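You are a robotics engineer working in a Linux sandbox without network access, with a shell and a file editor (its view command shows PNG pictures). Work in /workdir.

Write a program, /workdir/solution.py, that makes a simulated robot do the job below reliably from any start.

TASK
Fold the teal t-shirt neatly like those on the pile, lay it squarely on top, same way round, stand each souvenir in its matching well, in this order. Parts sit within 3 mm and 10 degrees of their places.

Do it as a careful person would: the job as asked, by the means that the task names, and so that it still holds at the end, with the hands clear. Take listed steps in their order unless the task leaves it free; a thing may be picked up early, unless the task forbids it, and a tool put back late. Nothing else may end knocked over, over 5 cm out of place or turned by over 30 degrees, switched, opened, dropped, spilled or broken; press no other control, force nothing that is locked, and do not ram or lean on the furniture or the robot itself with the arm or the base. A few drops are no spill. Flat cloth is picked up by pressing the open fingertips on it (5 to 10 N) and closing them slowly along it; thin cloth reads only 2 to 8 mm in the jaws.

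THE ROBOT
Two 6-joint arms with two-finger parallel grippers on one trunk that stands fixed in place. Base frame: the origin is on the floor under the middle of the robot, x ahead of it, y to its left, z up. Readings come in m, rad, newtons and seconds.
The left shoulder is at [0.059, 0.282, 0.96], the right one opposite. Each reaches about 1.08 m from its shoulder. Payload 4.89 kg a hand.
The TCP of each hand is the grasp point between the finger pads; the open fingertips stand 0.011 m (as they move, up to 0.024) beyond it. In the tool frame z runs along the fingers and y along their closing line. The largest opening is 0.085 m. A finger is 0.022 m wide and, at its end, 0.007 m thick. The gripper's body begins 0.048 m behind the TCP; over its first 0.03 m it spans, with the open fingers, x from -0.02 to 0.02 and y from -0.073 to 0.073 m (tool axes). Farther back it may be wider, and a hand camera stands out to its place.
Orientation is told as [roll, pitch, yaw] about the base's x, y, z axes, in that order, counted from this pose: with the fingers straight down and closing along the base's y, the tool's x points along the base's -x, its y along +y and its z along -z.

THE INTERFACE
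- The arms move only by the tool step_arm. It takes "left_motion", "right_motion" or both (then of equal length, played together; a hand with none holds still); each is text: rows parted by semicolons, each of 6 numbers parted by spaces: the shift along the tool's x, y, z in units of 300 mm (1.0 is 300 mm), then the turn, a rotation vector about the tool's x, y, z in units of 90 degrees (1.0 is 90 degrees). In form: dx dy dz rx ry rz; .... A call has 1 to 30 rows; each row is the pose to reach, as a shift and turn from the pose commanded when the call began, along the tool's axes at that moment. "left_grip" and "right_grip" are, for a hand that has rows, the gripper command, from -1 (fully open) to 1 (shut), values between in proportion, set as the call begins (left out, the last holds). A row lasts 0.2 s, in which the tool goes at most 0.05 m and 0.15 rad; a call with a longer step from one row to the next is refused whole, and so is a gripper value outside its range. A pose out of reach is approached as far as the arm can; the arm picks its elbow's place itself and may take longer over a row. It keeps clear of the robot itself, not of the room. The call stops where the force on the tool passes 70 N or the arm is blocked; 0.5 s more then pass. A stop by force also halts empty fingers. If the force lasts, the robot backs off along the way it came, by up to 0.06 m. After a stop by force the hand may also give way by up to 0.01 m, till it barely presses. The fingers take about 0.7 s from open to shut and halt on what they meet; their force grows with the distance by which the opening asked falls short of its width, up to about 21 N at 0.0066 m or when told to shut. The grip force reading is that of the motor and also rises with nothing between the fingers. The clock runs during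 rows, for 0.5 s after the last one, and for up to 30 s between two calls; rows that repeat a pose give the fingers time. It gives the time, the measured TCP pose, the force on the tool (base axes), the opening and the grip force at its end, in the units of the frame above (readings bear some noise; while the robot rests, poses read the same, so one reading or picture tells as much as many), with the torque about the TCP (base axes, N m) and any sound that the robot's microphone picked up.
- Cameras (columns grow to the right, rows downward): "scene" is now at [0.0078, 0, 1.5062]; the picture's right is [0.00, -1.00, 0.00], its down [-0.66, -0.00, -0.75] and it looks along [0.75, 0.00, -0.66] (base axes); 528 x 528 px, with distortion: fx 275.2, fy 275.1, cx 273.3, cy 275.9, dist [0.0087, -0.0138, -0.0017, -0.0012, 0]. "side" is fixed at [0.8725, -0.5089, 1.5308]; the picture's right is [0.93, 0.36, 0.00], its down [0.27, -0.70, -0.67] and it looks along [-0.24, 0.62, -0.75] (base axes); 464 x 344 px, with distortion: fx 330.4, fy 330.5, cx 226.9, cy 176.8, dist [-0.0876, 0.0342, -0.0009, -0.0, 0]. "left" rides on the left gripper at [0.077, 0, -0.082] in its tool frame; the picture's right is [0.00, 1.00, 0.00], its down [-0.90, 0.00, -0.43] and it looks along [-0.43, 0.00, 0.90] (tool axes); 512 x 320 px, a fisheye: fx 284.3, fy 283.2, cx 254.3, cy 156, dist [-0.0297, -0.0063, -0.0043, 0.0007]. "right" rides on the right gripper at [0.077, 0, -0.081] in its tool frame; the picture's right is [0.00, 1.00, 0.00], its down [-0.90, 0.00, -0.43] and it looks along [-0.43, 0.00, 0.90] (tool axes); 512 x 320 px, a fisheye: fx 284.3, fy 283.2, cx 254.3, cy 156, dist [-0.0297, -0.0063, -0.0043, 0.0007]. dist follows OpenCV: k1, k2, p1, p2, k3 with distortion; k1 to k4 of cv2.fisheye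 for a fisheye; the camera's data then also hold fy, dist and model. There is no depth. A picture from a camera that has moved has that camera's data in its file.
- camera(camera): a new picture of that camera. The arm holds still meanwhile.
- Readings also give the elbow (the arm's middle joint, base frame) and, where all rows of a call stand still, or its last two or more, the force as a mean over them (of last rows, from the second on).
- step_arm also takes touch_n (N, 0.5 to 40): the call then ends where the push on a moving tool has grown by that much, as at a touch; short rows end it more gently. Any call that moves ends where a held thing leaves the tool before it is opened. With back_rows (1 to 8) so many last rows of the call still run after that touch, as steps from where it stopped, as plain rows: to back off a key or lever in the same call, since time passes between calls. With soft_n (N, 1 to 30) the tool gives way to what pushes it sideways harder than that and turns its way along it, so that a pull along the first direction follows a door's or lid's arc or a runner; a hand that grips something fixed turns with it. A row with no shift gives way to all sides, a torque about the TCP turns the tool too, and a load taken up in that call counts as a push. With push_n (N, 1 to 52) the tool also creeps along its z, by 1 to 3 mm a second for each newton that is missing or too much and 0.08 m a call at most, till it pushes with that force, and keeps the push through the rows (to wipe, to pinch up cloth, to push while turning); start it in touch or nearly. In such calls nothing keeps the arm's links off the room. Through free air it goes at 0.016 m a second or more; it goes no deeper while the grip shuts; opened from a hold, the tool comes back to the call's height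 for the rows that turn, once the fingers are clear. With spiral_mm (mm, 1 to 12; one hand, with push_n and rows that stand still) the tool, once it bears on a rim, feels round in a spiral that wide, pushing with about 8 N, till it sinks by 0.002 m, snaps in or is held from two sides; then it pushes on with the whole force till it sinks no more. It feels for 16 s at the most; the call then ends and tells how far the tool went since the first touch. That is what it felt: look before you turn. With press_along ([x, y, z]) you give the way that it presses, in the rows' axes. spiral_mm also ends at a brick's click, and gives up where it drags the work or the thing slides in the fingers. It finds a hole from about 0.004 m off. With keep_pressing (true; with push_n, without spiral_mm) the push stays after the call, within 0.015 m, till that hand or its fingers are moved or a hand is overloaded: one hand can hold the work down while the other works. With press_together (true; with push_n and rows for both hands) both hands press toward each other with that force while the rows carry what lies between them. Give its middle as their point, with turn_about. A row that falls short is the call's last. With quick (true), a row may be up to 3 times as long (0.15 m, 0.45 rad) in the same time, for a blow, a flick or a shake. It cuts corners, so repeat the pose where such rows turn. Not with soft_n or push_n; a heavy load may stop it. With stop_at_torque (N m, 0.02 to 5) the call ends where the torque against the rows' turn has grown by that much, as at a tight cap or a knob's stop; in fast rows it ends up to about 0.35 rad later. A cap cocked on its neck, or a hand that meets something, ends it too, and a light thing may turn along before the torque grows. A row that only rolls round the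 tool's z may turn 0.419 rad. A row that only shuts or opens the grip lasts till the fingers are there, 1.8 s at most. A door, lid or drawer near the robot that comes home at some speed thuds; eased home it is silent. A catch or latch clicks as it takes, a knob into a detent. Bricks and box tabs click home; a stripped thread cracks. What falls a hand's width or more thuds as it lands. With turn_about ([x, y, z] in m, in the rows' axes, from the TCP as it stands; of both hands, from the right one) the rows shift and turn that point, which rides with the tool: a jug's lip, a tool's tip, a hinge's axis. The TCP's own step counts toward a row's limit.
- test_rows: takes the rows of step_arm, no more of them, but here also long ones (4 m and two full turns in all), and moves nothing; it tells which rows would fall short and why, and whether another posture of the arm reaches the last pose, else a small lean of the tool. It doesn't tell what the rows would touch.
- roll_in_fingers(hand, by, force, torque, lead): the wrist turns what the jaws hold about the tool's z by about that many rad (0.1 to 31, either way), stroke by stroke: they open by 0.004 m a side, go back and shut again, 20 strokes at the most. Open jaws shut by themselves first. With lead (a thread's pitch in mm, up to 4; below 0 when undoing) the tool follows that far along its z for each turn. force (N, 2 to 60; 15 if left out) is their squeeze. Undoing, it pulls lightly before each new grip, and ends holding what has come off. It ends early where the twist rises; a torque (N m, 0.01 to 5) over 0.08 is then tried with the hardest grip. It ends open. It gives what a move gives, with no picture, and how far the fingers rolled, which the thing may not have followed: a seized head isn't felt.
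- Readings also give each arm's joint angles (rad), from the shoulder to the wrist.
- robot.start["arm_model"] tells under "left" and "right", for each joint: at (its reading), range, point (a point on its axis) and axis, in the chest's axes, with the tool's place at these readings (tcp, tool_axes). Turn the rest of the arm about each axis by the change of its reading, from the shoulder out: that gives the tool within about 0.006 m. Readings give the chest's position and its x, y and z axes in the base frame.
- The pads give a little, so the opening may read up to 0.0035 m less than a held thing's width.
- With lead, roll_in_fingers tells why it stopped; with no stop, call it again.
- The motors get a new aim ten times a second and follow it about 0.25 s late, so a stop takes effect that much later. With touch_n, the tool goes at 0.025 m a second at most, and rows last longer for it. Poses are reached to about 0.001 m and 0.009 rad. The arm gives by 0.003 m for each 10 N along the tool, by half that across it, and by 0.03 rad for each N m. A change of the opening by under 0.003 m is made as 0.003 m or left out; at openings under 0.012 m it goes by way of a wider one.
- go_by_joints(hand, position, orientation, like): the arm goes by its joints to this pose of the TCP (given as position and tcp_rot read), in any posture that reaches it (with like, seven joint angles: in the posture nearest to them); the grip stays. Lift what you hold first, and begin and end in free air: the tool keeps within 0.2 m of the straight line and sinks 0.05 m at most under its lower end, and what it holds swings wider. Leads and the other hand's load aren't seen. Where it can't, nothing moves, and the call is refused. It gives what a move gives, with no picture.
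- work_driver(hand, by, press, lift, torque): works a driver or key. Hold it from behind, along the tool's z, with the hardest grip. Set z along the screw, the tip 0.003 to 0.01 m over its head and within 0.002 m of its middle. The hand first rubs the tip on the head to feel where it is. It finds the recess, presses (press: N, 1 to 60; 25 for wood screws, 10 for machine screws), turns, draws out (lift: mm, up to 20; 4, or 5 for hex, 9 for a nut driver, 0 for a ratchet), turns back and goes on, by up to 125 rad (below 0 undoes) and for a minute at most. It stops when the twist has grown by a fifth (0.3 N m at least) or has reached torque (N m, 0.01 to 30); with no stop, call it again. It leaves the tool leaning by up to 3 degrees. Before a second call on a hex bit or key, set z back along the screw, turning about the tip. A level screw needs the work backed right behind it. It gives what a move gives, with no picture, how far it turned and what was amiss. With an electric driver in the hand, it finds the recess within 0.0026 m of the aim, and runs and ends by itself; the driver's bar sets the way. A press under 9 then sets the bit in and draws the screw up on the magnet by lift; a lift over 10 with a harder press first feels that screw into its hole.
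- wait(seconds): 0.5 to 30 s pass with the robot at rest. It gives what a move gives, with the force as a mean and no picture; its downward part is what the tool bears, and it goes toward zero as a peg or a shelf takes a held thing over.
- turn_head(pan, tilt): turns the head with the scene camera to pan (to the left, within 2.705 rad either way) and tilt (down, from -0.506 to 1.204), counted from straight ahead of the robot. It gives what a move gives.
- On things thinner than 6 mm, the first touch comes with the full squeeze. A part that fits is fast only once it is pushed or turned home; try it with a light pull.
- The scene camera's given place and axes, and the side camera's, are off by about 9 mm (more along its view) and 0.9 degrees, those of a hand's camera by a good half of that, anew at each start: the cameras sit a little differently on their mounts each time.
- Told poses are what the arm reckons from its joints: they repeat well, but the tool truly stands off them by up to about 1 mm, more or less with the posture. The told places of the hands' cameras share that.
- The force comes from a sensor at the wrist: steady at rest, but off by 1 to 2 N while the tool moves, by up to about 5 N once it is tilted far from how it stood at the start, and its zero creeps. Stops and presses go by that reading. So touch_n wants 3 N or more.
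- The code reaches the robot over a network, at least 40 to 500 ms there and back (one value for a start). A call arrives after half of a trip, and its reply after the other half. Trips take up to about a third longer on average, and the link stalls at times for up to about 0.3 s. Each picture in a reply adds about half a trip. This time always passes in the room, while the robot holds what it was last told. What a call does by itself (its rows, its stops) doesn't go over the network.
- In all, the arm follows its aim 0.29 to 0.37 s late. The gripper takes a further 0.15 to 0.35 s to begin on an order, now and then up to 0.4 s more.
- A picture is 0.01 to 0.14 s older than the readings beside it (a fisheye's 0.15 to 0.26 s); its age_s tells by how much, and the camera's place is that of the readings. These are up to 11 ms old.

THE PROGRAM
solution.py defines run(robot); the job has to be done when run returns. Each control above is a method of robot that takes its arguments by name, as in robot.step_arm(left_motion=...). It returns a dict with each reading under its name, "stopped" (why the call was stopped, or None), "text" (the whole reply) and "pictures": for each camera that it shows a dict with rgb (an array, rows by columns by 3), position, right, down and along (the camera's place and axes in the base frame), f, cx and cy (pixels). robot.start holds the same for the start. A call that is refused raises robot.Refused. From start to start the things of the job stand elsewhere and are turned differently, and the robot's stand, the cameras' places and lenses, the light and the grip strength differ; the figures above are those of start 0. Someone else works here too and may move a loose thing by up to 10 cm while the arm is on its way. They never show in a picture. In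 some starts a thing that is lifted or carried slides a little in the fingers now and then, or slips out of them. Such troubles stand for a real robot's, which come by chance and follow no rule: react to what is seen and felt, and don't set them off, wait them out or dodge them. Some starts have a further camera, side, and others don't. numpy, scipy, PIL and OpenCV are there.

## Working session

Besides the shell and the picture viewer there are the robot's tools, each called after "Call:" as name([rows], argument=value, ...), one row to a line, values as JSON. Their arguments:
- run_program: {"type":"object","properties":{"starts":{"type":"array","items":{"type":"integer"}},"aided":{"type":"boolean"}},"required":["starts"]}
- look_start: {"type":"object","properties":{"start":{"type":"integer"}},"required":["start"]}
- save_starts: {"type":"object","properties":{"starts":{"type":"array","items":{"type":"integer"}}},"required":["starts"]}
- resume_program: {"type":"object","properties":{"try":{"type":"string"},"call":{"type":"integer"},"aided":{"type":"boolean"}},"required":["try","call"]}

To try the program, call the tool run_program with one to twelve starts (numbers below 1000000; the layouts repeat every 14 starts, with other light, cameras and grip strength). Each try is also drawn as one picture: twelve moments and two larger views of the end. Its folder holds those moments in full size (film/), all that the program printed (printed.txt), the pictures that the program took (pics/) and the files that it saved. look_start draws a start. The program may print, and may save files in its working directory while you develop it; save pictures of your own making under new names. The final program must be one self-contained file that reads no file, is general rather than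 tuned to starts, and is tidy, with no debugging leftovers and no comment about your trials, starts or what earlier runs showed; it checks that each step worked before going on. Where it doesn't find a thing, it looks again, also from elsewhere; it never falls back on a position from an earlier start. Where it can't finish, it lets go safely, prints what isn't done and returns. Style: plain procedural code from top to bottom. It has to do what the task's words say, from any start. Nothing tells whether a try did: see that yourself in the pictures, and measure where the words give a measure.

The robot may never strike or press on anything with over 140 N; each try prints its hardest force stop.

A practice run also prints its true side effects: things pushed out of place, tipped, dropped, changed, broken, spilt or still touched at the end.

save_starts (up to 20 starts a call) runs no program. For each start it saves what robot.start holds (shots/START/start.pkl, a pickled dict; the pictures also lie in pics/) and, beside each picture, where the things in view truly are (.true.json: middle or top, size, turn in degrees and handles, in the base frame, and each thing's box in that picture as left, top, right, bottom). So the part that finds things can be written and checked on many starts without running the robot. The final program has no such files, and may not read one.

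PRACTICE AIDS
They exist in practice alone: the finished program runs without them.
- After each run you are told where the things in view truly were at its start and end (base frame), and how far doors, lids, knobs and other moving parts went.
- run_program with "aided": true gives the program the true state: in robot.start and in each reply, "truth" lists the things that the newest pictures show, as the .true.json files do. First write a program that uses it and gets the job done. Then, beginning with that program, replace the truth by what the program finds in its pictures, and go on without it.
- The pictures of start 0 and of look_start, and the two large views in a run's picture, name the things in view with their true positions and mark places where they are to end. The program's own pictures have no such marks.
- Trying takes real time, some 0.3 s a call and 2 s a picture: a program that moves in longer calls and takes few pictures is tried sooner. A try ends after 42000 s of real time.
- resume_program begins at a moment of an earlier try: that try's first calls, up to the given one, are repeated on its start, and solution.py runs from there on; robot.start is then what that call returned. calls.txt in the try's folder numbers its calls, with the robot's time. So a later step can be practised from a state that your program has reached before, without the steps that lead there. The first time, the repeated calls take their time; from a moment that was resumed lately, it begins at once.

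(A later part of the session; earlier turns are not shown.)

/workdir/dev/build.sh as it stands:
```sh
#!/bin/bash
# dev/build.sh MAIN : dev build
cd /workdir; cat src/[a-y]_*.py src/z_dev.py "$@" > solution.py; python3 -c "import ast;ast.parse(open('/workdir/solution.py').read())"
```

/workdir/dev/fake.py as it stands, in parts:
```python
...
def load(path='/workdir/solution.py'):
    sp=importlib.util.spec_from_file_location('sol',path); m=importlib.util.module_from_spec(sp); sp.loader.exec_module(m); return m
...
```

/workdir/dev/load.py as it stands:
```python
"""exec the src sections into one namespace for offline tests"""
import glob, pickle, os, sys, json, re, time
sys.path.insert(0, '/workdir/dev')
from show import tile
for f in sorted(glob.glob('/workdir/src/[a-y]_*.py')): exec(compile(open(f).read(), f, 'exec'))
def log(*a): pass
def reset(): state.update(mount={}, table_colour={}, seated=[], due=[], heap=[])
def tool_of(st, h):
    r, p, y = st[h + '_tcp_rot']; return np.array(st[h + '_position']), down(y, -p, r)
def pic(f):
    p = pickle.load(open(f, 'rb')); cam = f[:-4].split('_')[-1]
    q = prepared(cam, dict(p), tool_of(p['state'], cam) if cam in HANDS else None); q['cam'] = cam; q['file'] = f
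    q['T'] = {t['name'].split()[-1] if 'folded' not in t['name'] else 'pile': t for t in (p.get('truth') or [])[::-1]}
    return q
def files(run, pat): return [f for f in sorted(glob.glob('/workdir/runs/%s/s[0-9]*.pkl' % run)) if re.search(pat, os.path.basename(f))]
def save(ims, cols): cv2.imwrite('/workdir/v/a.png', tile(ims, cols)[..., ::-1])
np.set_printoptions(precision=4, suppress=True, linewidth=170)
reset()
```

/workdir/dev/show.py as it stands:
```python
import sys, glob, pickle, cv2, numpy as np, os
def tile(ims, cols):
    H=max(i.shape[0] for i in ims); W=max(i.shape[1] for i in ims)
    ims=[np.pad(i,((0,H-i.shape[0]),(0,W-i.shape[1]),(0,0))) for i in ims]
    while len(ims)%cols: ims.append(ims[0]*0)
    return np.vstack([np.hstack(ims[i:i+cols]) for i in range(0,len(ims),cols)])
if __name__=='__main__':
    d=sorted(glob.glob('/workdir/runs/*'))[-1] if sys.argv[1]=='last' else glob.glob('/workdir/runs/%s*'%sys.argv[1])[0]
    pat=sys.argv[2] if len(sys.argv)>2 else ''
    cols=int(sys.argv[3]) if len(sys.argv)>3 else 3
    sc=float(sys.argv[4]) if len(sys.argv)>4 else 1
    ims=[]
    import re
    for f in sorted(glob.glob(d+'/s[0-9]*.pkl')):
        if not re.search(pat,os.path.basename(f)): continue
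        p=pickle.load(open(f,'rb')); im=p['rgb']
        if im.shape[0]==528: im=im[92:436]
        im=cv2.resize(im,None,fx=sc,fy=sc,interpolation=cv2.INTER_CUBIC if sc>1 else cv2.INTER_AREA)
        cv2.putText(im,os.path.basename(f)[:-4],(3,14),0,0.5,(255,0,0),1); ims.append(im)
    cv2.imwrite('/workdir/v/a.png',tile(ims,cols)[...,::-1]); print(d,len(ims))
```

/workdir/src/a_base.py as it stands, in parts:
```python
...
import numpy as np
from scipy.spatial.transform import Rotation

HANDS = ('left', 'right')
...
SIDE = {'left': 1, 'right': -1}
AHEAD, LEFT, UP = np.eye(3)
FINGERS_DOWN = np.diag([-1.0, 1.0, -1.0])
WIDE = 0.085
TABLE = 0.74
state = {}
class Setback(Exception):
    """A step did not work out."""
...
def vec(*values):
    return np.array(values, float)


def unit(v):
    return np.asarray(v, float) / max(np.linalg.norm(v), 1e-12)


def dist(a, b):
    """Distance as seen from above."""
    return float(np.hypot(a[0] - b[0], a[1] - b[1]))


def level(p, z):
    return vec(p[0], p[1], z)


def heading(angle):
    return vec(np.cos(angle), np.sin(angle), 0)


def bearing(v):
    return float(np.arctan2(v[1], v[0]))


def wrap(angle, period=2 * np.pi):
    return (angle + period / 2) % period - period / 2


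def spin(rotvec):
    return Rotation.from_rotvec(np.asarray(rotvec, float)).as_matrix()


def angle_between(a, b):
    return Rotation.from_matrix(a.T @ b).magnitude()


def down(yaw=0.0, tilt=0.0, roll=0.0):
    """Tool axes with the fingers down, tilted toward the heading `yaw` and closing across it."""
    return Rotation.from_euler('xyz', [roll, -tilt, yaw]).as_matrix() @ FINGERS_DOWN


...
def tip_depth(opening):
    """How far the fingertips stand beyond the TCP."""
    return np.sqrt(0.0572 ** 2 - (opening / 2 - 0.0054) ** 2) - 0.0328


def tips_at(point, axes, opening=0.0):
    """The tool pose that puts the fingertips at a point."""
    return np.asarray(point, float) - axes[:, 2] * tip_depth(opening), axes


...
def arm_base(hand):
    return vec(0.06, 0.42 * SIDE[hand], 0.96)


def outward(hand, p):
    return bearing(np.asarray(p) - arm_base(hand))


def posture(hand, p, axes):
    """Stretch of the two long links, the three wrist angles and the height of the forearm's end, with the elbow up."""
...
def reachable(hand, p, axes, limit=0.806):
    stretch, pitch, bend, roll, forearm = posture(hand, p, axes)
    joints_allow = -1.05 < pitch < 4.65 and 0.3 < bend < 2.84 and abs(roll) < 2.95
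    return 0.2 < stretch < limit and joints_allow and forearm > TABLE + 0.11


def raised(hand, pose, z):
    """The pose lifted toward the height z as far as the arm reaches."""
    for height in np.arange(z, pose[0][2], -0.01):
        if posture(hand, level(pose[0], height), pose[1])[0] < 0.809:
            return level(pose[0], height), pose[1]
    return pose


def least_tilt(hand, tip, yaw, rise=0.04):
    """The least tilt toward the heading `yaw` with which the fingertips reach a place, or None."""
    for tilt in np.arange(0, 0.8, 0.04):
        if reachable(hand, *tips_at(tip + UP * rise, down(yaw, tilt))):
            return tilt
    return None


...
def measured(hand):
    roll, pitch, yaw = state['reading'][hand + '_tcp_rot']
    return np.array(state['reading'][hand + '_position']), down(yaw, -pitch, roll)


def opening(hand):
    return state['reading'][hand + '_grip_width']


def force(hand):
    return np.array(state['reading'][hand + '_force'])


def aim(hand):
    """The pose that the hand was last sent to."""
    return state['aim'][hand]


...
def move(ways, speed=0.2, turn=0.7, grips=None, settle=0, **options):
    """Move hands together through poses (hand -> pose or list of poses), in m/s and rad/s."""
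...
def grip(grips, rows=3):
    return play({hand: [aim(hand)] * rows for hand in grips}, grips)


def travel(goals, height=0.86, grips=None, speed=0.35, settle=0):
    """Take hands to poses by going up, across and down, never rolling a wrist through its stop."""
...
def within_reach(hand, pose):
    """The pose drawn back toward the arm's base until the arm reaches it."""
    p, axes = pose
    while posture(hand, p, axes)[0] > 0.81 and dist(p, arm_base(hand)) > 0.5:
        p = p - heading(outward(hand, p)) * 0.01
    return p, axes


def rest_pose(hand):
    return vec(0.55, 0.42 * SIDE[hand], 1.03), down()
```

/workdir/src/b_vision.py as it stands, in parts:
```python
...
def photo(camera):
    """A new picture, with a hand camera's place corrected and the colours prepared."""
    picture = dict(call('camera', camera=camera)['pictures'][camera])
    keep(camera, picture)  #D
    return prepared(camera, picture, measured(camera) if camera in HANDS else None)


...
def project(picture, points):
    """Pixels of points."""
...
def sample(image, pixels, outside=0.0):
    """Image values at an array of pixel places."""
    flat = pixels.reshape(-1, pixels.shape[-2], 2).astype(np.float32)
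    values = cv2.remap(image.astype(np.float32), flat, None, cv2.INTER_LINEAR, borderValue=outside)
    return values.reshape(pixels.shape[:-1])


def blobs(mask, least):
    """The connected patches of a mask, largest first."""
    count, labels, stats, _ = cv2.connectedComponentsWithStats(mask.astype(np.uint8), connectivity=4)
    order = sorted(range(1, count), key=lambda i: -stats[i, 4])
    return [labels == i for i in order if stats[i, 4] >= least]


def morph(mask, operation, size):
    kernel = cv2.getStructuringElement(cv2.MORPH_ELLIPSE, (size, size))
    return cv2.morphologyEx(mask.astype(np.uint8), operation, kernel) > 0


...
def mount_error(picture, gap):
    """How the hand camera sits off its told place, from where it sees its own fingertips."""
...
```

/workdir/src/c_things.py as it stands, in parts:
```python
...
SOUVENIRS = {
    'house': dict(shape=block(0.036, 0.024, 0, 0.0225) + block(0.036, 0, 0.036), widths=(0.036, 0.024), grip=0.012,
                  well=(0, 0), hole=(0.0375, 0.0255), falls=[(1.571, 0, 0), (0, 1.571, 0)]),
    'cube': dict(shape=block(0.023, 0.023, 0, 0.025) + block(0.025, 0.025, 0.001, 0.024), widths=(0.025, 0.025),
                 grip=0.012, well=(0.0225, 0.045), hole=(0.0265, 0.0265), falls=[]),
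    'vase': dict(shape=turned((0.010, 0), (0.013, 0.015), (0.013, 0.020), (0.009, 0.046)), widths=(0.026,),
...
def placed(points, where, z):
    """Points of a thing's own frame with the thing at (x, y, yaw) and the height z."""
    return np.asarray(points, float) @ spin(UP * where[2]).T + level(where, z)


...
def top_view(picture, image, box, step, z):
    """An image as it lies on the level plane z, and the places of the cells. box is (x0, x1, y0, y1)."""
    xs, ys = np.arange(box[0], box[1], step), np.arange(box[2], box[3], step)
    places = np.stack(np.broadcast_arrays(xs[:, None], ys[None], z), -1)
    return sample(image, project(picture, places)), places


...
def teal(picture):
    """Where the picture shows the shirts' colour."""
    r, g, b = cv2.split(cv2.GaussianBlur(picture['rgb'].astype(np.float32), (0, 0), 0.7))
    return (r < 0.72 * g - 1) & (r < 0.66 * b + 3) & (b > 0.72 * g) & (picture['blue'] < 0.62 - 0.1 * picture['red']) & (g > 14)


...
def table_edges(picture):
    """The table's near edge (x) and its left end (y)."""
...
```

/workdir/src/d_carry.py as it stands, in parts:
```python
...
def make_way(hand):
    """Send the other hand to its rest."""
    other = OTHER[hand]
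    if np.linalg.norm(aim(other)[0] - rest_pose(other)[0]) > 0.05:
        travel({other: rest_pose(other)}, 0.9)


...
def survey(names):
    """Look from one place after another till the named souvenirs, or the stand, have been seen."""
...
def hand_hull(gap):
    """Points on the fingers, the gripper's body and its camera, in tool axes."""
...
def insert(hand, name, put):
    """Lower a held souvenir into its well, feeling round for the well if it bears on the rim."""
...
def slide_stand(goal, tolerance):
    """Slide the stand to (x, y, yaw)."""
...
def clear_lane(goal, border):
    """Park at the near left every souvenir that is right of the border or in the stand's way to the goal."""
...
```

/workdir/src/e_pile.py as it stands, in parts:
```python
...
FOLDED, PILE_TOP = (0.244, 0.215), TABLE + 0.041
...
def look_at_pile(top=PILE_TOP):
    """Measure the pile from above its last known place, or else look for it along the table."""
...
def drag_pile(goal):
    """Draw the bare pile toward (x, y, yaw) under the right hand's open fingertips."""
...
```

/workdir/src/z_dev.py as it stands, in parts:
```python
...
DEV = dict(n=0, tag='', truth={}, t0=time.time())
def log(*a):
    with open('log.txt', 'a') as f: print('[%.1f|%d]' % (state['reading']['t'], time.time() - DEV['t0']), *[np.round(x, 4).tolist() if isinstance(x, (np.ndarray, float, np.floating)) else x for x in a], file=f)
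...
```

View /workdir/v/a.png

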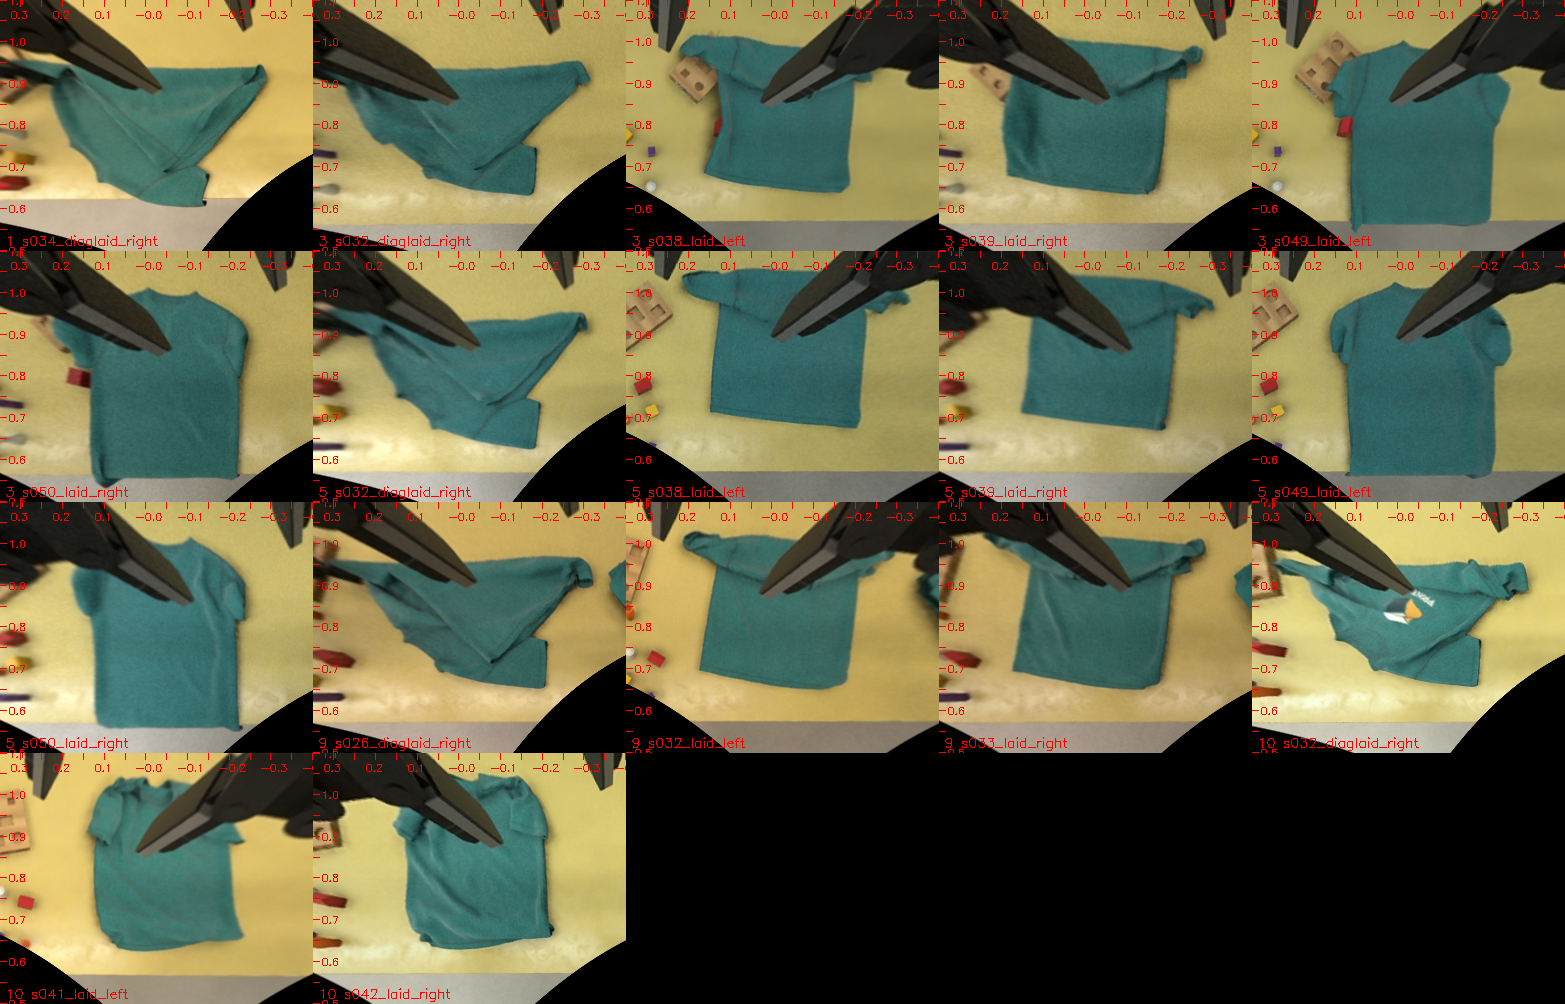

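```bash
cd /workdir && cat > src/f_cloth.py <<'E'

# ---------------------------------------------------------------- seeing and holding cloth

MIDDLE = -0.02
WORK_AREA = (0.46, 1.16, -0.34, 0.4)


def cloth_points(pictures, box=WORK_AREA, z=TABLE + 0.003):
    """The places that the shirt covers, each judged by the picture that sees it best."""
    votes = 0
    for picture in pictures:
        bare = (np.abs(picture['red']) < 0.15) & (np.abs(picture['blue']) < 0.25) & (picture['light'] > -1.0)
        view, places = top_view(picture, teal(picture) - 1.0 * bare, box, 0.002, z)
        votes = votes + view / np.linalg.norm(places - picture['position'], axis=-1) ** 6
    patches = blobs(morph(morph(votes > 0, cv2.MORPH_CLOSE, 3), cv2.MORPH_OPEN, 3), 100)
    if not patches:
        raise Setback('the shirt is not in view')
    return places[binary_fill_holes(patches[0])] * [1, 1, 0]


def look_at_cloth(x=0.78, y=MIDDLE):
    """Pictures from both hands, side by side above a place."""
    travel({hand: (vec(x, y + SIDE[hand] * 0.15, 1.07), down(-SIDE[hand] * np.pi / 2, -0.08)) for hand in HANDS},
           0.86, {hand: WIDE for hand in HANDS}, settle=2)
    return [photo(hand) for hand in HANDS]


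def corner(points, way):
    """The cloth's farthest tip along a direction, and the direction from there into the cloth."""
    apart = np.linalg.norm(points - points[np.argmax(points @ way)], axis=1)
    tip = points[(apart < 0.015) & (points @ way > (points @ way).max() - 0.002)].mean(axis=0)
    return tip, unit(points[apart < 0.045].mean(axis=0) - tip)


def holds(hand):
    return 0.0008 < opening(hand) < 0.02


def tips(hand):
    p, axes = aim(hand)
    return p + axes[:, 2] * tip_depth(0)


def pinch_pose(hand, spot, across, gap, floor=TABLE):
    """The pose with the open fingertips on a spot, closing across a direction as nearly as the arm's reach allows."""
    out = outward(hand, spot)
    for share in (1, 0.7, 0.4, 0):
        yaw = out + wrap(bearing(across) - out, np.pi) * share
        tilt = least_tilt(hand, level(spot, floor + 0.01), yaw, 0.035)
        if tilt is not None:
            tip = level(spot, floor + 0.011 * np.sin(tilt)) + heading(yaw) * min(0.03 * tilt, 0.008)
            return tips_at(tip, down(yaw, tilt), gap)
    raise Setback('the shirt is out of reach')


def hover(poses, gap):
    travel({hand: (p + UP * 0.04, axes) for hand, (p, axes) in poses.items()}, 0.85, {hand: gap for hand in poses}, settle=2)


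def pinch(poses):
    """From just above, press the open fingertips on the cloth, close them and lift. Returns the hands that missed."""
    free = {hand: force(hand)[2] for hand in poses}
    move({hand: [(p + UP * 0.012, axes), (p + UP * 0.005, axes), (p, axes)] for hand, (p, axes) in poses.items()}, 0.1, settle=1)
    for _ in range(4):
        push = {hand: force(hand)[2] - free[hand] for hand in poses}
        log('press', {h: round(push[h], 1) for h in push}, {h: round(1000 * (aim(h)[0][2] - poses[h][0][2]), 1) for h in push})  #D
        if all(5 < value < 11 for value in push.values()):
            break
        move({hand: (aim(hand)[0] + UP * (push[hand] - 7.5) * 0.00035, aim(hand)[1]) for hand in poses}, settle=1)
    grip({hand: 0.0 for hand in poses}, 6)
    log('closed', {h: (opening(h), force(h)[2]) for h in poses})  #D
    move({hand: (aim(hand)[0] + UP * 0.015, aim(hand)[1]) for hand in poses}, 0.1)
    log('lifted', {h: opening(h) for h in poses})  #D
    return [hand for hand in poses if not holds(hand)]


def pinch_corners(corners, bite=0.014, gap=0.045):
    """Pinch tips of the cloth (hand -> tip and inward direction), each after a look from close by."""
    for attempt in range(3):
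        hover({hand: pinch_pose(hand, tip + inward * bite, inward, gap) for hand, (tip, inward) in corners.items()}, gap)
        poses = {}
        for hand, (tip, inward) in corners.items():
            box = tip[0] - 0.07, tip[0] + 0.07, tip[1] - 0.07, tip[1] + 0.07
            tip = corner(cloth_points([photo(hand)], box), -inward)[0]
            log('corner', hand, corners[hand][0], tip, inward); true_corner(tip)  #D
            corners[hand] = tip, inward
            poses[hand] = pinch_pose(hand, tip + inward * (bite + 0.005 * attempt), inward, gap)
        corners = {hand: corners[hand] for hand in pinch(poses)}
        if not corners:
            return
    raise Setback('cannot pinch the shirt')


def held_at(hand, tip, yaw, tilt):
    """The pose with the shut fingertips at a place, tilted at least so far and as far as the reach needs."""
    while tilt < 1.3 and posture(hand, *tips_at(tip, down(yaw, tilt)))[0] > 0.803:
        tilt += 0.03
    return tips_at(tip, down(yaw, tilt))


def both(x, height, width, inward, tilt, y=MIDDLE):
    """Poses of both hands abreast, turned toward each other."""
    return {hand: held_at(hand, vec(x, y + SIDE[hand] * width / 2, TABLE + height), -SIDE[hand] * inward, tilt) for hand in HANDS}


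def haul(steps, speed=0.22, settle=0):
    """Move hands that hold cloth through steps (hand -> pose), and check that they still hold it."""
    done = move({hand: [step[hand] for step in steps] for hand in steps[0]}, speed, 0.7, settle=settle)
    if not all(holds(hand) for hand in steps[0]):
        raise Setback('the shirt slipped out')
    if not done:
        raise Setback('the arms were held up')


def release(hands, gap=0.04):
    """Open the fingers and lift them off the cloth."""
    grip({hand: gap for hand in hands}, 2)
    move({hand: (aim(hand)[0] + UP * 0.03 - aim(hand)[1][:, 2] * 0.03, aim(hand)[1]) for hand in hands}, 0.15)


def draw_taut(x, height, least, most, inward, tilt):
    """Hold the shirt up and draw the hands apart till it pulls. Returns a width with a little slack."""
    haul([both(x, height, least, inward, tilt)], settle=2)
    log('before taut', least, force('left'), force('right'))  #D
    move(both(x, height, most, inward, tilt), 0.025, touch_n=3)
    log('taut', dist(tips('left'), tips('right')), force('left'), force('right'), opening('left'), opening('right')); views('taut')  #D
    return dist(tips('left'), tips('right')) - 0.012


def lay_away(length, end, width, inward):
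    """Lay the shirt, hanging so long, on the table while the hands move away to x = end."""
    start = end - length - 0.03
    haul([both(start, length + 0.04, width, inward, 0.6)], settle=3)
    haul([both(start + length * share, length * (1 - share) + 0.03, width, inward, 0.6 - 0.3 * share) for share in (0, 0.5, 0.8, 1)]
         + [both(end, 0.014, width, inward, 0.3)], 0.2)


# ---------------------------------------------------------------- opening the shirt out

def pick_up(ways):
    """Pinch with the right hand the first tip of the shirt that it reaches, looking along these headings."""
    points = cloth_points(look_at_cloth(y=-0.1), (0.5, 1.16, -0.4, 0.4))
    for way in ways:
        tip, inward = corner(points, heading(way))
        if dist(tip, arm_base('right')) < 1.0 and tip[0] > state['near'] + 0.02:
            return pinch_corners({'right': (tip, inward)}, 0.02)
    raise Setback('the shirt is out of reach')


def string_out():
    """Hang the shirt from the right hand and lay it from right to left like a rope. Returns its two ends."""
    make_way('right')
    lift = held_at('right', level(tips('right'), TABLE + 0.25), 0.6, 0.5)
    haul([{'right': lift}, {'right': held_at('right', vec(0.78, -0.29, TABLE + 0.62), 0.6, 0.9)}], 0.24, settle=4)
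    views('hang')  #D
    rope = [(vec(0.78, -0.29, 0.57), 0.9), (vec(0.81, -0.03, 0.3), 0.7), (vec(0.83, 0.22, 0.04), 0.4), (vec(0.83, 0.25, 0.014), 0.4)]
    haul([{'right': held_at('right', tip + UP * TABLE, 0.7, tilt)} for tip, tilt in rope], 0.24)
    release(['right'])
    travel({'right': (vec(0.78, MIDDLE - 0.15, 1.07), down(1.2))})
    points = cloth_points(look_at_cloth())
    views('rope')  #D
    return {hand: corner(points, LEFT * SIDE[hand]) for hand in HANDS}


def take_diagonal():
    """End with a sleeve in one hand and the opposite corner of the hem in the other. Returns their distance."""
    if not holds('right'):
        pick_up(np.radians([90, 135, 180, -135, -90]))
    for _ in range(4):
        ends = string_out()
        length = dist(ends['left'][0], ends['right'][0])
        log('rope', length, ends)  #D
        if length > 0.5:
            pinch_corners(ends, 0.018)
            return draw_taut(0.78, 0.38, length - 0.04, 0.6, 1.1, 0.5)
        pinch_corners({'right': ends['right']}, 0.018)
    raise Setback('the shirt stays tangled')


def take_sleeves(width):
    """From the diagonal: lay the shirt so that the free sleeve points to the robot, and take that for the hem."""
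    lay_away(0.29, state['near'] + 0.36, width, 1.0)
    points = cloth_points([photo('scene')])
    ways = {hand: unit(LEFT * SIDE[hand] - AHEAD) for hand in HANDS}
    reach = {hand: ((points - LEFT * MIDDLE) @ ways[hand]).max() for hand in HANDS}
    hand = max(HANDS, key=reach.get)
    log('diagonal', reach); true_corner(tips('left')); true_corner(tips('right'))  #D
    release([hand])
    travel({hand: (vec(0.72, MIDDLE + SIDE[hand] * 0.17, 1.02), down(-SIDE[hand] * 1.2, -0.08))}, grips={hand: WIDE}, settle=2)
    pinch_corners({hand: corner(cloth_points([photo(hand)]), unit(ways[hand] - AHEAD * 0.3))})
    return draw_taut(0.78, 0.4, 0.45, 0.55, 0.9, 0.5)


def take_hem(width):
    """From the sleeves: lay the shirt with its hem toward the robot, and take it by the hem's corners."""
    lay_away(0.35, state['near'] + 0.42, width, 0.6)
    release(HANDS)
    points = cloth_points(look_at_cloth())
    corners = {hand: corner(points, unit(LEFT * SIDE[hand] - AHEAD)) for hand in HANDS}
    length = dist(corners['left'][0], corners['right'][0])
    log('hem', length, corners); views('sleeves')  #D
    if not 0.27 < length < 0.37:
        raise Setback('the hem does not show')
    pinch_corners(corners)
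    haul([both(0.76, 0.25, length - 0.03, 0.7, 0.4)])
    return draw_taut(0.7, 0.53, length - 0.03, 0.34, 0.7, 0.7)


def shows_print():
    """Whether the shirt, hanging by its hem, shows its print to the robot."""
    top = (tips('left') + tips('right')) / 2
    across, below = np.mgrid[-0.07:0.07:0.003, 0.23:0.38:0.003]
    picture = photo('scene')
    printed = 1 - sample(teal(picture), project(picture, top + np.stack([0 * below, across, -below], -1))).mean()
    log('print', printed)  #D
    return printed > 0.08
E
cat > src/g_fold.py <<'E'

# ---------------------------------------------------------------- folding

SHIRT_LENGTH = 0.48


def arc(start, end, rise, shares):
    """Points of an arch from one place to another."""
    return [start + (end - start) * (1 - np.cos(np.pi * s)) / 2 + UP * rise * np.sin(np.pi * s) for s in shares]


def fold_hem(width):
    """Lay the shirt face down with the collar toward the robot, and turn the hem's corners in."""
    end = min(state['near'] + SHIRT_LENGTH - 0.01, 1.035)
    lay_away(SHIRT_LENGTH - 0.015, end, width, 0.5)
    views('laid')  #D
    radius = width / 2 - 0.095
    way = arc(vec(end, width / 2, 0.012), vec(end - 0.012, width / 2 - 2 * radius, 0.012), 0.8 * radius, (0.2, 0.4, 0.6, 0.8, 1))
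    haul([both(x, height, 2 * y, inward, 0.55) for (x, y, height), inward in zip(way, np.linspace(0.55, 0.8, 5))], 0.1)
    release(HANDS, 0.025)


def strip_frame(points):
    """The middle of the far end of the shirt, the direction from there to the collar, and the one to the left of it."""
    far = np.percentile(points[:, 0], 99)
    rows = [points[np.abs(points[:, 0] - far + back) < 0.004] for back in np.arange(0.02, 0.27, 0.02)]
    middles = np.array([(row[:, 0].mean(), (row[:, 1].min() + row[:, 1].max()) / 2) for row in rows if len(row)])
    slope, offset = np.polyfit(middles[:, 0], middles[:, 1], 1)
    along = -unit(vec(1, slope, 0))
    return vec(far, offset + slope * far, 0), along, np.cross(along, UP)


def turn_in(spots, lines, across):
    """Pinch the cloth at spots and turn it over lines (hand -> point), which run square to `across`."""
    poses = {hand: pinch_pose(hand, spot, np.cross(across, UP), 0.045) for hand, spot in spots.items()}
    hover(poses, 0.045)
    if pinch(poses):
        return release(spots)
    steps = [{} for _ in range(5)]
    for hand, spot in spots.items():
        radius = (spot - lines[hand]) @ across
        way = arc(level(spot, TABLE + 0.008), level(spot - 2 * radius * across, TABLE + 0.012), 0.85 * abs(radius), (0.2, 0.4, 0.6, 0.8, 1))
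        for step, tip, roll in zip(steps, way, (0.15, 0.3, 0.45, 0.55, 0.55)):
            step[hand] = tips_at(tip, spin(np.cross(UP, across) * roll * np.sign(radius)) @ poses[hand][1])
    haul(steps, 0.12)
    views('turned')  #D
    release(spots, 0.025)


def fold_sides():
    """Turn the sleeves in, so that the shirt becomes a strip."""
    for _ in range(3):
        points = cloth_points(look_at_cloth())
        views('sides')  #D
        end, along, left = strip_frame(points)
        down_it, aside = (points - end) @ along, (points - end) @ left
        spots, lines = {}, {}
        for hand in HANDS:
            out = aside * SIDE[hand]
            if out.max() > 0.125:
                where = np.average(down_it[out > 0.125], weights=(out[out > 0.125] - 0.12) ** 2)
                edge = min(out[np.abs(down_it - where) < 0.01].max(), 0.195)
                spots[hand] = end + along * where + left * SIDE[hand] * (edge - 0.012)
                lines[hand] = end + left * SIDE[hand] * 0.103
                log('side', hand, 'most', out.max(), 'at', where, edge)  #D
        if not spots:
            return points
        turn_in(spots, lines, left)
    return cloth_points(look_at_cloth())


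def fold_half(points):
    """Bring the strip's far end over to the collar."""
    end, along, left = strip_frame(points)
    down_it, aside = (points - end) @ along, (points - end) @ left
    spots = {hand: end + along * 0.018 + left * SIDE[hand] * ((aside * SIDE[hand])[down_it < 0.04].max() - 0.015) for hand in HANDS}
    poses = {hand: pinch_pose(hand, spot, heading(outward(hand, spot)), 0.05) for hand, spot in spots.items()}
    log('half', end, along, 'length', down_it.max(), spots)  #D
    hover(poses, 0.05)
    if pinch(poses):
        raise Setback('cannot pinch the hem')
    way = 2 * (SHIRT_LENGTH - FOLDED[0] - 0.018) - 0.01
    ways = {hand: arc(level(spot, TABLE + 0.012), level(spot + along * way, TABLE + 0.02), 0.36 * way, np.linspace(0.12, 1, 8))
            for hand, spot in spots.items()}
    haul([{hand: held_at(hand, ways[hand][k], outward(hand, spots[hand]), 0.55) for hand in HANDS} for k in range(8)], 0.18)
    views('halved')  #D
    release(HANDS, 0.03)


def packet_outline(points):
    """The middle of the packet's far edge, the direction from there to the robot's side, its length and its width."""
    angle = wrap(np.radians(cv2.minAreaRect(points[:, :2].astype(np.float32))[2]), np.pi / 2)
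    along, left = -heading(angle), heading(angle + np.pi / 2)
    (first, last), (right_edge, left_edge) = (np.percentile(points @ way, (1, 99)) for way in (along, left))
    return along * first + left * (right_edge + left_edge) / 2, along, last - first, left_edge - right_edge


def fetch_pile():
    """Draw the pile to where both hands reach it."""
    where = look_at_pile()
    home = state.setdefault('home', where)
    goal = vec(max(0.72, state['near'] + 0.125), -0.29, np.clip(home[2], 0, 0.3))
    for _ in range(3):
        if dist(where, goal) < 0.02 and abs(where[2] - goal[2]) < 0.1:
            break
        drag_pile(goal + vec(*unit(goal[:2] - where[:2]) * 0.02, 0.2 * (goal[2] - where[2])))
        where = look_at_pile()
        log('staged', where - goal)  #D


def lay_on_pile(points):
    """Take the packet by the ends of its fold and lay it on the pile, collar side up."""
    fold, along, length, width = packet_outline(points)
    log('packet', fold, along, length, width)  #D
    half, lean, pile = width / 2 - 0.02, 0.3, state['pile']

    def holding_fold(middle, yaw, tilt, gap=0.0):
        turn = spin(UP * yaw) @ spin(-LEFT * tilt)
        return {hand: tips_at(middle + heading(yaw + np.pi / 2) * SIDE[hand] * half, turn @ down(-SIDE[hand] * np.pi / 2, lean), gap)
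                for hand in HANDS}

    yaw = bearing(-along)
    poses = holding_fold(level(fold + along * 0.006, TABLE + 0.004), yaw, 0, 0.055)
    hover(poses, 0.055)
    [photo(h) for h in HANDS]  #D
    if pinch(poses):
        raise Setback('cannot pinch the fold')
    [photo(h) for h in HANDS]  #D
    haul([holding_fold(level(fold + along * back, TABLE + height), yaw, 0) for back, height in ((0.02, 0.08), (0.08, 0.2), (0.1, 0.28))], 0.15)
    views('packet')  #D

    def over_pile(ahead, height, tilt):
        return holding_fold(placed(vec(ahead, 0, height), pile, PILE_TOP), pile[2], tilt)

    near, far = -FOLDED[0] / 2 + 0.008, FOLDED[0] / 2
    haul([over_pile(0.0, 0.27, 0.7), over_pile(far + 0.02, 0.27, 1.1)], 0.15, settle=3)
    views('over')  #D
    haul([over_pile(far + 0.02, 0.225, 1.1), over_pile(0.02, 0.135, 0.95)], 0.12)
    views('laying')  #D
    haul([over_pile(near + 0.03, 0.035, 0.85), over_pile(near, 0.015, 0.85)], 0.12)
    views('lain')  #D
    grip({hand: 0.03 for hand in HANDS}, 2)
    move({hand: [over_pile(near - 0.04, 0.025, 0.85)[hand], over_pile(near - 0.06, 0.1, 0.6)[hand]] for hand in HANDS}, 0.12)
E
sed -i 's/^from scipy.spatial.transform import Rotation/from scipy.ndimage import binary_fill_holes\nfrom scipy.spatial.transform import Rotation/' src/a_base.py
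cat >> src/z_dev.py <<'E'
def views(t):
    old = DEV['tag']; DEV['tag'] = old + '-' + t
    photo('scene'); s = DEV['truth'].get('t-shirt') or {}
    if DEV.get('side', True):
        try: photo('side')
        except Exception: DEV['side'] = False
    log('  view', t, {k: v for k, v in s.items() if k in ('own_corners', 'neck', 'size', 'centre', 'top_z', 'lies_open', 'yaw')})
    DEV['tag'] = old
def true_corner(p):
    s = DEV['truth'].get('t-shirt')
    if s and 'own_corners' in s:
        C = np.array(s['own_corners']); i = int(np.argmin(np.hypot(*(C[:, :2] - p[:2]).T))); log('  nearest corner', i, C[i] - p)
E
python3 - <<'E'
import pickle,glob
p=pickle.load(open(sorted(glob.glob('/workdir/runs/006_start3/s0*laid_scene.pkl'))[-1],'rb'))
for t in p['truth']: print(t)
E
cat dev/fake.py | head -60
```

```text
{'name': 'teal t-shirt', 'centre': [0.777, -0.057, 0.744], 'corners': [[0.934, 0.144, 0.782], [0.537, 0.095, 0.737], [0.563, -0.224, 0.737], [0.939, -0.228, 0.75]], 'top_z': 0.785, 'own_corners': [[0.564, -0.211, 0.693], [0.545, 0.101, 0.732], [0.9, 0.146, 0.755], [0.846, -0.212, 0.741]], 'lies_open': 0.85, 'neck': [0.995, -0.07, 0.742]}
{'name': 'souvenir stand', 'centre': [0.943, 0.163, 0.747], 'size': [0.096, 0.144, 0.014], 'yaw': -134.0, 'tilt': 0, 'foot_top_z': [0.74, 0.754]}
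{'name': 'white souvenir pawn', 'centre': [0.656, 0.291, 0.762], 'size': [0.028, 0.028, 0.044], 'yaw': -30.0, 'tilt': 0, 'foot_top_z': [0.74, 0.784]}
{'name': 'yellow souvenir cube', 'centre': [0.776, 0.351, 0.752], 'size': [0.025, 0.025, 0.025], 'yaw': 137.0, 'tilt': 0, 'foot_top_z': [0.74, 0.765]}
{'name': 'red souvenir house', 'centre': [0.795, 0.13, 0.758], 'size': [0.036, 0.024, 0.036], 'yaw': -13.0, 'tilt': 0, 'foot_top_z': [0.74, 0.776]}
{'name': 'purple souvenir tower', 'centre': [0.736, 0.291, 0.767], 'size': [0.016, 0.016, 0.054], 'yaw': 96.0, 'tilt': 0, 'foot_top_z': [0.74, 0.794]}
{'name': 'orange souvenir vase', 'centre': [0.616, 0.351, 0.763], 'size': [0.026, 0.026, 0.046], 'yaw': -95.0, 'tilt': 0, 'foot_top_z': [0.74, 0.786]}
{'name': 'folded teal t-shirt', 'centre': [0.781, -0.614, 0.771], 'size': [0.215, 0.244, 0.021], 'yaw': -82.0, 'tilt': 0, 'foot_top_z': [0.761, 0.781]}
{'name': 'folded teal t-shirt', 'centre': [0.795, -0.614, 0.75], 'size': [0.215, 0.244, 0.021], 'yaw': -84.0, 'tilt': 0, 'foot_top_z': [0.738, 0.762]}
"""Kinematic stand-in for the robot: checks rows and reach only."""
import sys, pickle, json, numpy as np, importlib.util, os
from scipy.spatial.transform import Rotation as Ro
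def load(path='/workdir/solution.py'):
    sp=importlib.util.spec_from_file_location('sol',path); m=importlib.util.module_from_spec(sp); sp.loader.exec_module(m); return m
class Fake:
    class Refused(Exception): pass
    def __init__(s,m,k):
        s.m=m; s.start=pickle.load(open(f'/workdir/shots/{k}/start.pkl','rb')); s.start['truth']=json.load(open(f'/workdir/shots/{k}/pics/000_scene.true.json'))['things']
        s.r=dict(s.start); s.r['text']=''; s.pose={h:(np.array(s.start[h+'_position']),m.rotm(s.start[h+'_tcp_rot'])) for h in('left','right')}; s.bad=[]
    def step_arm(s,**kw):
        r=dict(s.r); n=0
        for h in('left','right'):
            if h+'_motion' not in kw: continue
            rows=np.array([[float(x) for x in row.split()] for row in kw[h+'_motion'].split(';')]); n=len(rows); assert n<=30
            p0,R0=s.pose[h]; last=(p0,R0); k=3 if kw.get('quick') else 1
            for row in rows:
                p=p0+R0@row[:3]*0.3; R=R0@Ro.from_rotvec(row[3:]*np.pi/2).as_matrix()
                assert np.linalg.norm(p-last[0])<=0.0501*k and Ro.from_matrix(last[1].T@R).magnitude()<=0.1501*k,(h,row)
                last=(p,R); d,q=s.m.ik(h,p,R)
                if d>0.8165 or abs(q[5])>3.04 or not 0.1<q[4]<3.0 or not -1.15<q[3]<4.76: s.bad.append((round(r['t'],1),h,np.round(p,3).tolist(),round(d,3),np.round(q,2).tolist()))
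            s.pose[h]=last; r[h+'_position']=last[0].tolist(); r[h+'_tcp_rot']=Ro.from_matrix(last[1]@s.m.R0).as_euler('xyz').tolist()
            if h+'_grip' in kw: r[h+'_grip_width']=max(0.003,(1-kw[h+'_grip'])/2*0.085)
        r['t']=r['t']+n*0.2+0.7; s.r=r; return r
    def turn_head(s,**k): return s.r
    def camera(s,camera): return dict(pictures=s.start['pictures'],truth=s.start['truth'])
```

```bash
cd /workdir && cat > dev/main_cloth.py <<'E'

def run(robot):
    state.update(robot=robot, reading=robot.start, mount={}, table_colour={}, seated=[], heap=[])
    state['aim'] = {hand: measured(hand) for hand in HANDS}
    try: job()
    except Exception as e:
        log(traceback.format_exc()); print('FAILED', DEV['tag'], repr(e))
def put_down():
    hands = [hand for hand in HANDS if holds(hand)]
    if hands:
        move({hand: [raised(hand, aim(hand), TABLE + 0.15), both(0.8, 0.15, 0.2, 0.6, 0.5)[hand], both(0.8, 0.05, 0.2, 0.6, 0.5)[hand]] for hand in hands})
    release(HANDS)
def job():
    tag('calib')
    move({h: (vec(0.66, 0.3 * SIDE[h], 1.08), down(0, 0.5)) for h in HANDS}, 0.35, 1.3, settle=2)
    for h in HANDS:
        e, ok = mount_error(photo(h), opening(h)); state['mount'][h] = e
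    state['near'], state['left'] = table_edges(photo('scene')); log('edges scene', state['near'], state['left'])
    state['heap'] = np.unique(np.round(cloth_points(look_at_cloth(y=-0.1))[:, :2] / 0.016), axis=0) * 0.016
    tag('survey'); survey(list(SOUVENIRS) + ['stand'])
    home = state['stand']; goal = vec(0.93, max(0.355, home[1]), home[2])
    tag('clear'); clear_lane(goal, 0.29); slide_stand(goal, 0.02); state['heap'] = []
    for attempt in range(2):
        try:
            tag('diag%d' % attempt); width = take_diagonal()
            tag('sleeves%d' % attempt); width = take_sleeves(width)
            tag('hem%d' % attempt); width = take_hem(width)
            if not shows_print(): break
            log('PRINT SHOWS'); print('print shows')
            haul([both(0.78, 0.5, 0.12, 0.7, 0.7)]); release(['left'])
        except Setback as e:
            log('SETBACK', e); print(DEV['tag'], e); views('setback'); put_down()
    else: return
    tag('foldhem'); fold_hem(width)
    tag('sides'); points = fold_sides()
    tag('half'); fold_half(points)
    points = cloth_points(look_at_cloth(0.72)); views('packet')
    tag('fetch'); fetch_pile()
    tag('lay'); lay_on_pile(points)
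    tag('result'); look_at_cloth(0.72, -0.25); views('result')
    print('done', state['reading']['t'])
E
cat > dev/fake2.py <<'E'
"""Kinematic stand-in: checks rows and reach of the cloth moves."""
import sys; sys.path.insert(0,'/workdir/dev')
exec(open('/workdir/dev/load.py').read())
class Fake:
    class Refused(Exception): pass
    def __init__(s):
        s.pose={h:rest_pose(h) for h in HANDS}; s.r={'t':0.0,'stopped':None,'text':''}; s.bad=[]
        for h in HANDS: s.r[h+'_grip_width']=0.085
        s.sync()
    def sync(s):
        for h in HANDS:
            p,R=s.pose[h]; s.r[h+'_position']=list(p); s.r[h+'_tcp_rot']=list(Rotation.from_matrix(R@FINGERS_DOWN).as_euler('xyz'))
            w=s.r[h+'_grip_width']; low=(p+R[:,2]*tip_depth(w))[2]-0.011*abs(R[2,0])-abs(R[2,1])*(w/2+0.004)
            s.r[h+'_force']=[0,0,max(0,TABLE+0.002-low)*3300]
            if low<TABLE-0.005: s.bad.append((s.r['t'],h,'deep',round(low,4)))
    def step_arm(s,**kw):
        s.r=dict(s.r); way={}
        for h in HANDS:
            if h+'_motion' not in kw: continue
            rows=np.array([[float(x) for x in row.split()] for row in kw[h+'_motion'].split(';')]); n=len(rows); assert n<=30
            p0,R0=last=s.pose[h]; k=3 if kw.get('quick') else 1; way[h]=[]
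            for row in rows:
                p=p0+R0@row[:3]*0.3; R=R0@spin(row[3:]*np.pi/2)
                assert np.linalg.norm(p-last[0])<=0.0501*k and angle_between(last[1],R)<=0.1501*k,(h,row)
                last=(p,R); way[h].append(last)
                if not reachable(h,p,R,0.8135): s.bad.append((round(s.r['t'],1),DEV['tag'],h,np.round(p,3).tolist(),np.round(posture(h,p,R),3).tolist()))
            s.pose[h]=last
            if h+'_grip' in kw: s.r[h+'_grip_width']=max(0.003,(1-kw[h+'_grip'])/2*0.085)
        for i in range(n):
            P={h:(way[h][i] if h in way else s.pose[h]) for h in HANDS}
            H={h:P[h][0]+np.vstack([hand_hull(s.r[h+'_grip_width']),[(x,y,z) for x in(-.04,0,.04) for y in (-.04,0,.04) for z in (-.1,-.14,-.18,-.24)]])@P[h][1].T for h in HANDS}
            d=np.linalg.norm(H['left'][:,None]-H['right'][None],axis=2).min()
            if d<0.025: s.bad.append((round(s.r['t'],1),DEV['tag'],'close',round(d,3)))
        s.r['t']+=n*0.2+0.7; s.sync(); return s.r
DEV={'tag':''}
def tag(t): DEV['tag']=t; print('%.0f'%state['reading']['t'],t,end=' | ')
def views(t): pass
def true_corner(p): pass
def check_reply(*a): pass
def photo(c): return None
def poly(P):
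    im=np.zeros((700,700),np.uint8); cv2.fillPoly(im,[np.round((np.array(P)-[0.3,-0.7])/0.002).astype(np.int32)],1)
    return np.c_[np.argwhere(im)[:,::-1]*0.002+[0.3,-0.7],np.zeros(int(im.sum()))]
shape=[None]
def cloth_points(p,box=WORK_AREA,z=0):
    P=poly(shape[0]); return P[(P[:,0]>box[0])&(P[:,0]<box[1])&(P[:,1]>box[2])&(P[:,1]<box[3])]
_release=release
def release(*a):
    if nxt: shape[0]=nxt.pop(0)
    _release(*a)
for near,tip,yaw in ((0.545,(0.87,-0.06),0.0),(0.6,(0.72,-0.28),0.3),(0.6,(0.87,-0.28),0.0)):
    R=Fake(); state.update(robot=R,reading=R.r,near=near,aim=dict(R.pose)); M=MIDDLE
    shape[0]=[tip,(tip[0]+0.1,tip[1]-0.1),(tip[0]-0.1,tip[1]-0.1)]
    nxt=[[(0.83,0.26),(0.88,0),(0.78,-0.29),(0.72,0)]]
    tag('diag'); w=take_diagonal()
    shape[0]=[(near+.36,0.26),(near+.36,-0.3),(near+0.18,-0.18),(near+0.06,-0.19),(near+0.15,0.1)]
    tag('sleeves'); w=take_sleeves(0.55)
    shape[0]=[(near+.42,0.15),(near+.42,-0.19),(near+0.07,-0.18),(near+0.07,0.14)]
    tag('hem'); w=take_hem(0.52)
    tag('foldhem'); fold_hem(0.31); e=min(near+.47,1.035)+0.01
    shape[0]=[(e,M+.1),(e,M-.1),(e-.25,M-.175),(e-.3,M-.22),(e-.42,M-.2),(e-.48,M),(e-.42,M+.2),(e-.3,M+.22),(e-.25,M+.175)]
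    nxt=[[(e,M+.1),(e,M-.1),(e-.48,M-.105),(e-.48,M+.105)]]
    tag('sides'); P=fold_sides()
    tag('half'); fold_half(P)
    shape[0]=[(e-.24,M+.107),(e-.24,M-.107),(e-.48,M-.107),(e-.48,M+.107)]
    P=cloth_points(look_at_cloth(0.72)); state['pile']=vec(0.725,-0.29,yaw)
    tag('lay'); lay_on_pile(P); tag('result'); look_at_cloth(0.72,-0.25); tag('end'); print()
    seen=set()
    for b in R.bad:
        if b[:3] not in seen: print('  ',b)
        seen.add(b[:3])
E
python3 dev/fake2.py
```

```text
0 diag | 41 sleeves | 64 hem | 88 foldhem | 100 sides | 117 half | 134 lay | 156 result | 158 end | 
   (97.4, 'foldhem', 'close', np.float64(0.024))
   (99.6, 'sides', 'close', np.float64(0.005))
   (112.2, 'sides', 'close', np.float64(0.012))
   (114.4, 'sides', 'close', np.float64(0.005))
   (156.4, 'result', 'left', [0.72, -0.1, 1.07], [0.823, 1.084, 1.64, -1.042, 1.315])
0 diag | 40 sleeves | 63 hem | 87 foldhem | 98 sides | 116 half | 133 lay | 155 result | 158 end | 
   (98.4, 'sides', 'close', np.float64(0.016))
   (111.0, 'sides', 'close', np.float64(0.012))
   (113.2, 'sides', 'close', np.float64(0.005))
   (118.6, 'half', 'left', [1.02, 0.066, 0.769], [0.814, 2.17, 1.503, -0.131, 0.938])
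   (120.3, 'half', 'left', [1.02, 0.066, 0.764], [0.814, 2.174, 1.503, -0.131, 0.933])
   (155.2, 'result', 'left', [0.72, -0.1, 1.07], [0.823, 1.084, 1.64, -1.042, 1.315])
0 diag | 40 sleeves | 63 hem | 87 foldhem | 98 sides | 116 half | 133 lay | 155 result | 157 end | 
   (98.4, 'sides', 'close', np.float64(0.016))
   (111.0, 'sides', 'close', np.float64(0.012))
   (113.2, 'sides', 'close', np.float64(0.005))
   (118.6, 'half', 'left', [1.02, 0.066, 0.769], [0.814, 2.17, 1.503, -0.131, 0.938])
   (120.3, 'half', 'left', [1.02, 0.066, 0.764], [0.814, 2.174, 1.503, -0.131, 0.933])
   (155.2, 'result', 'left', [0.72, -0.1, 1.07], [0.823, 1.084, 1.64, -1.042, 1.315])
```

```bash
cd /workdir && python3 - <<'E'
s=open('src/f_cloth.py').read()
old=s[s.index("    for share in (1, 0.7, 0.4, 0):"):s.index("    raise Setback('the shirt is out of reach')\n\n\ndef hover")]
new='''    for share, tilt in product((1, 0.7, 0.4, 0), np.arange(0, 0.9, 0.04)):
        yaw = out + wrap(bearing(across) - out, np.pi) * share
        tip = level(spot, floor + 0.011 * np.sin(tilt)) + heading(yaw) * min(0.03 * tilt, 0.007)
        p, axes = tips_at(tip, down(yaw, tilt), gap)
        if reachable(hand, p, axes) and reachable(hand, p + UP * 0.04, axes):
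            return p, axes
'''
s=s.replace(old,new)
s=s.replace('''    travel({hand: (vec(x, y + SIDE[hand] * 0.15, 1.07), down(-SIDE[hand] * np.pi / 2, -0.08)) for hand in HANDS},
           0.86, {hand: WIDE for hand in HANDS}, settle=2)''','''    travel({hand: within_reach(hand, (vec(x, y + SIDE[hand] * 0.15, 1.07), down(-SIDE[hand] * np.pi / 2, -0.08)))
            for hand in HANDS}, settle=2)''')
open('src/f_cloth.py','w').write(s)
s=open('src/g_fold.py').read()
s=s.replace("max(), 0.195)","max(), 0.19)")
open('src/g_fold.py','w').write(s)
E
python3 dev/fake2.py; dev/build.sh dev/main_cloth.py
```

```text
0 diag | 41 sleeves | 64 hem | 88 foldhem | 100 sides | 117 half | 134 lay | 156 result | 158 end | 
   (97.4, 'foldhem', 'close', np.float64(0.024))
   (112.2, 'sides', 'close', np.float64(0.022))
0 diag | 40 sleeves | 63 hem | 87 foldhem | 98 sides | 116 half | 133 lay | 155 result | 158 end | 
   (111.0, 'sides', 'close', np.float64(0.022))
0 diag | 40 sleeves | 63 hem | 87 foldhem | 98 sides | 116 half | 133 lay | 155 result | 157 end | 
   (111.0, 'sides', 'close', np.float64(0.022))
```

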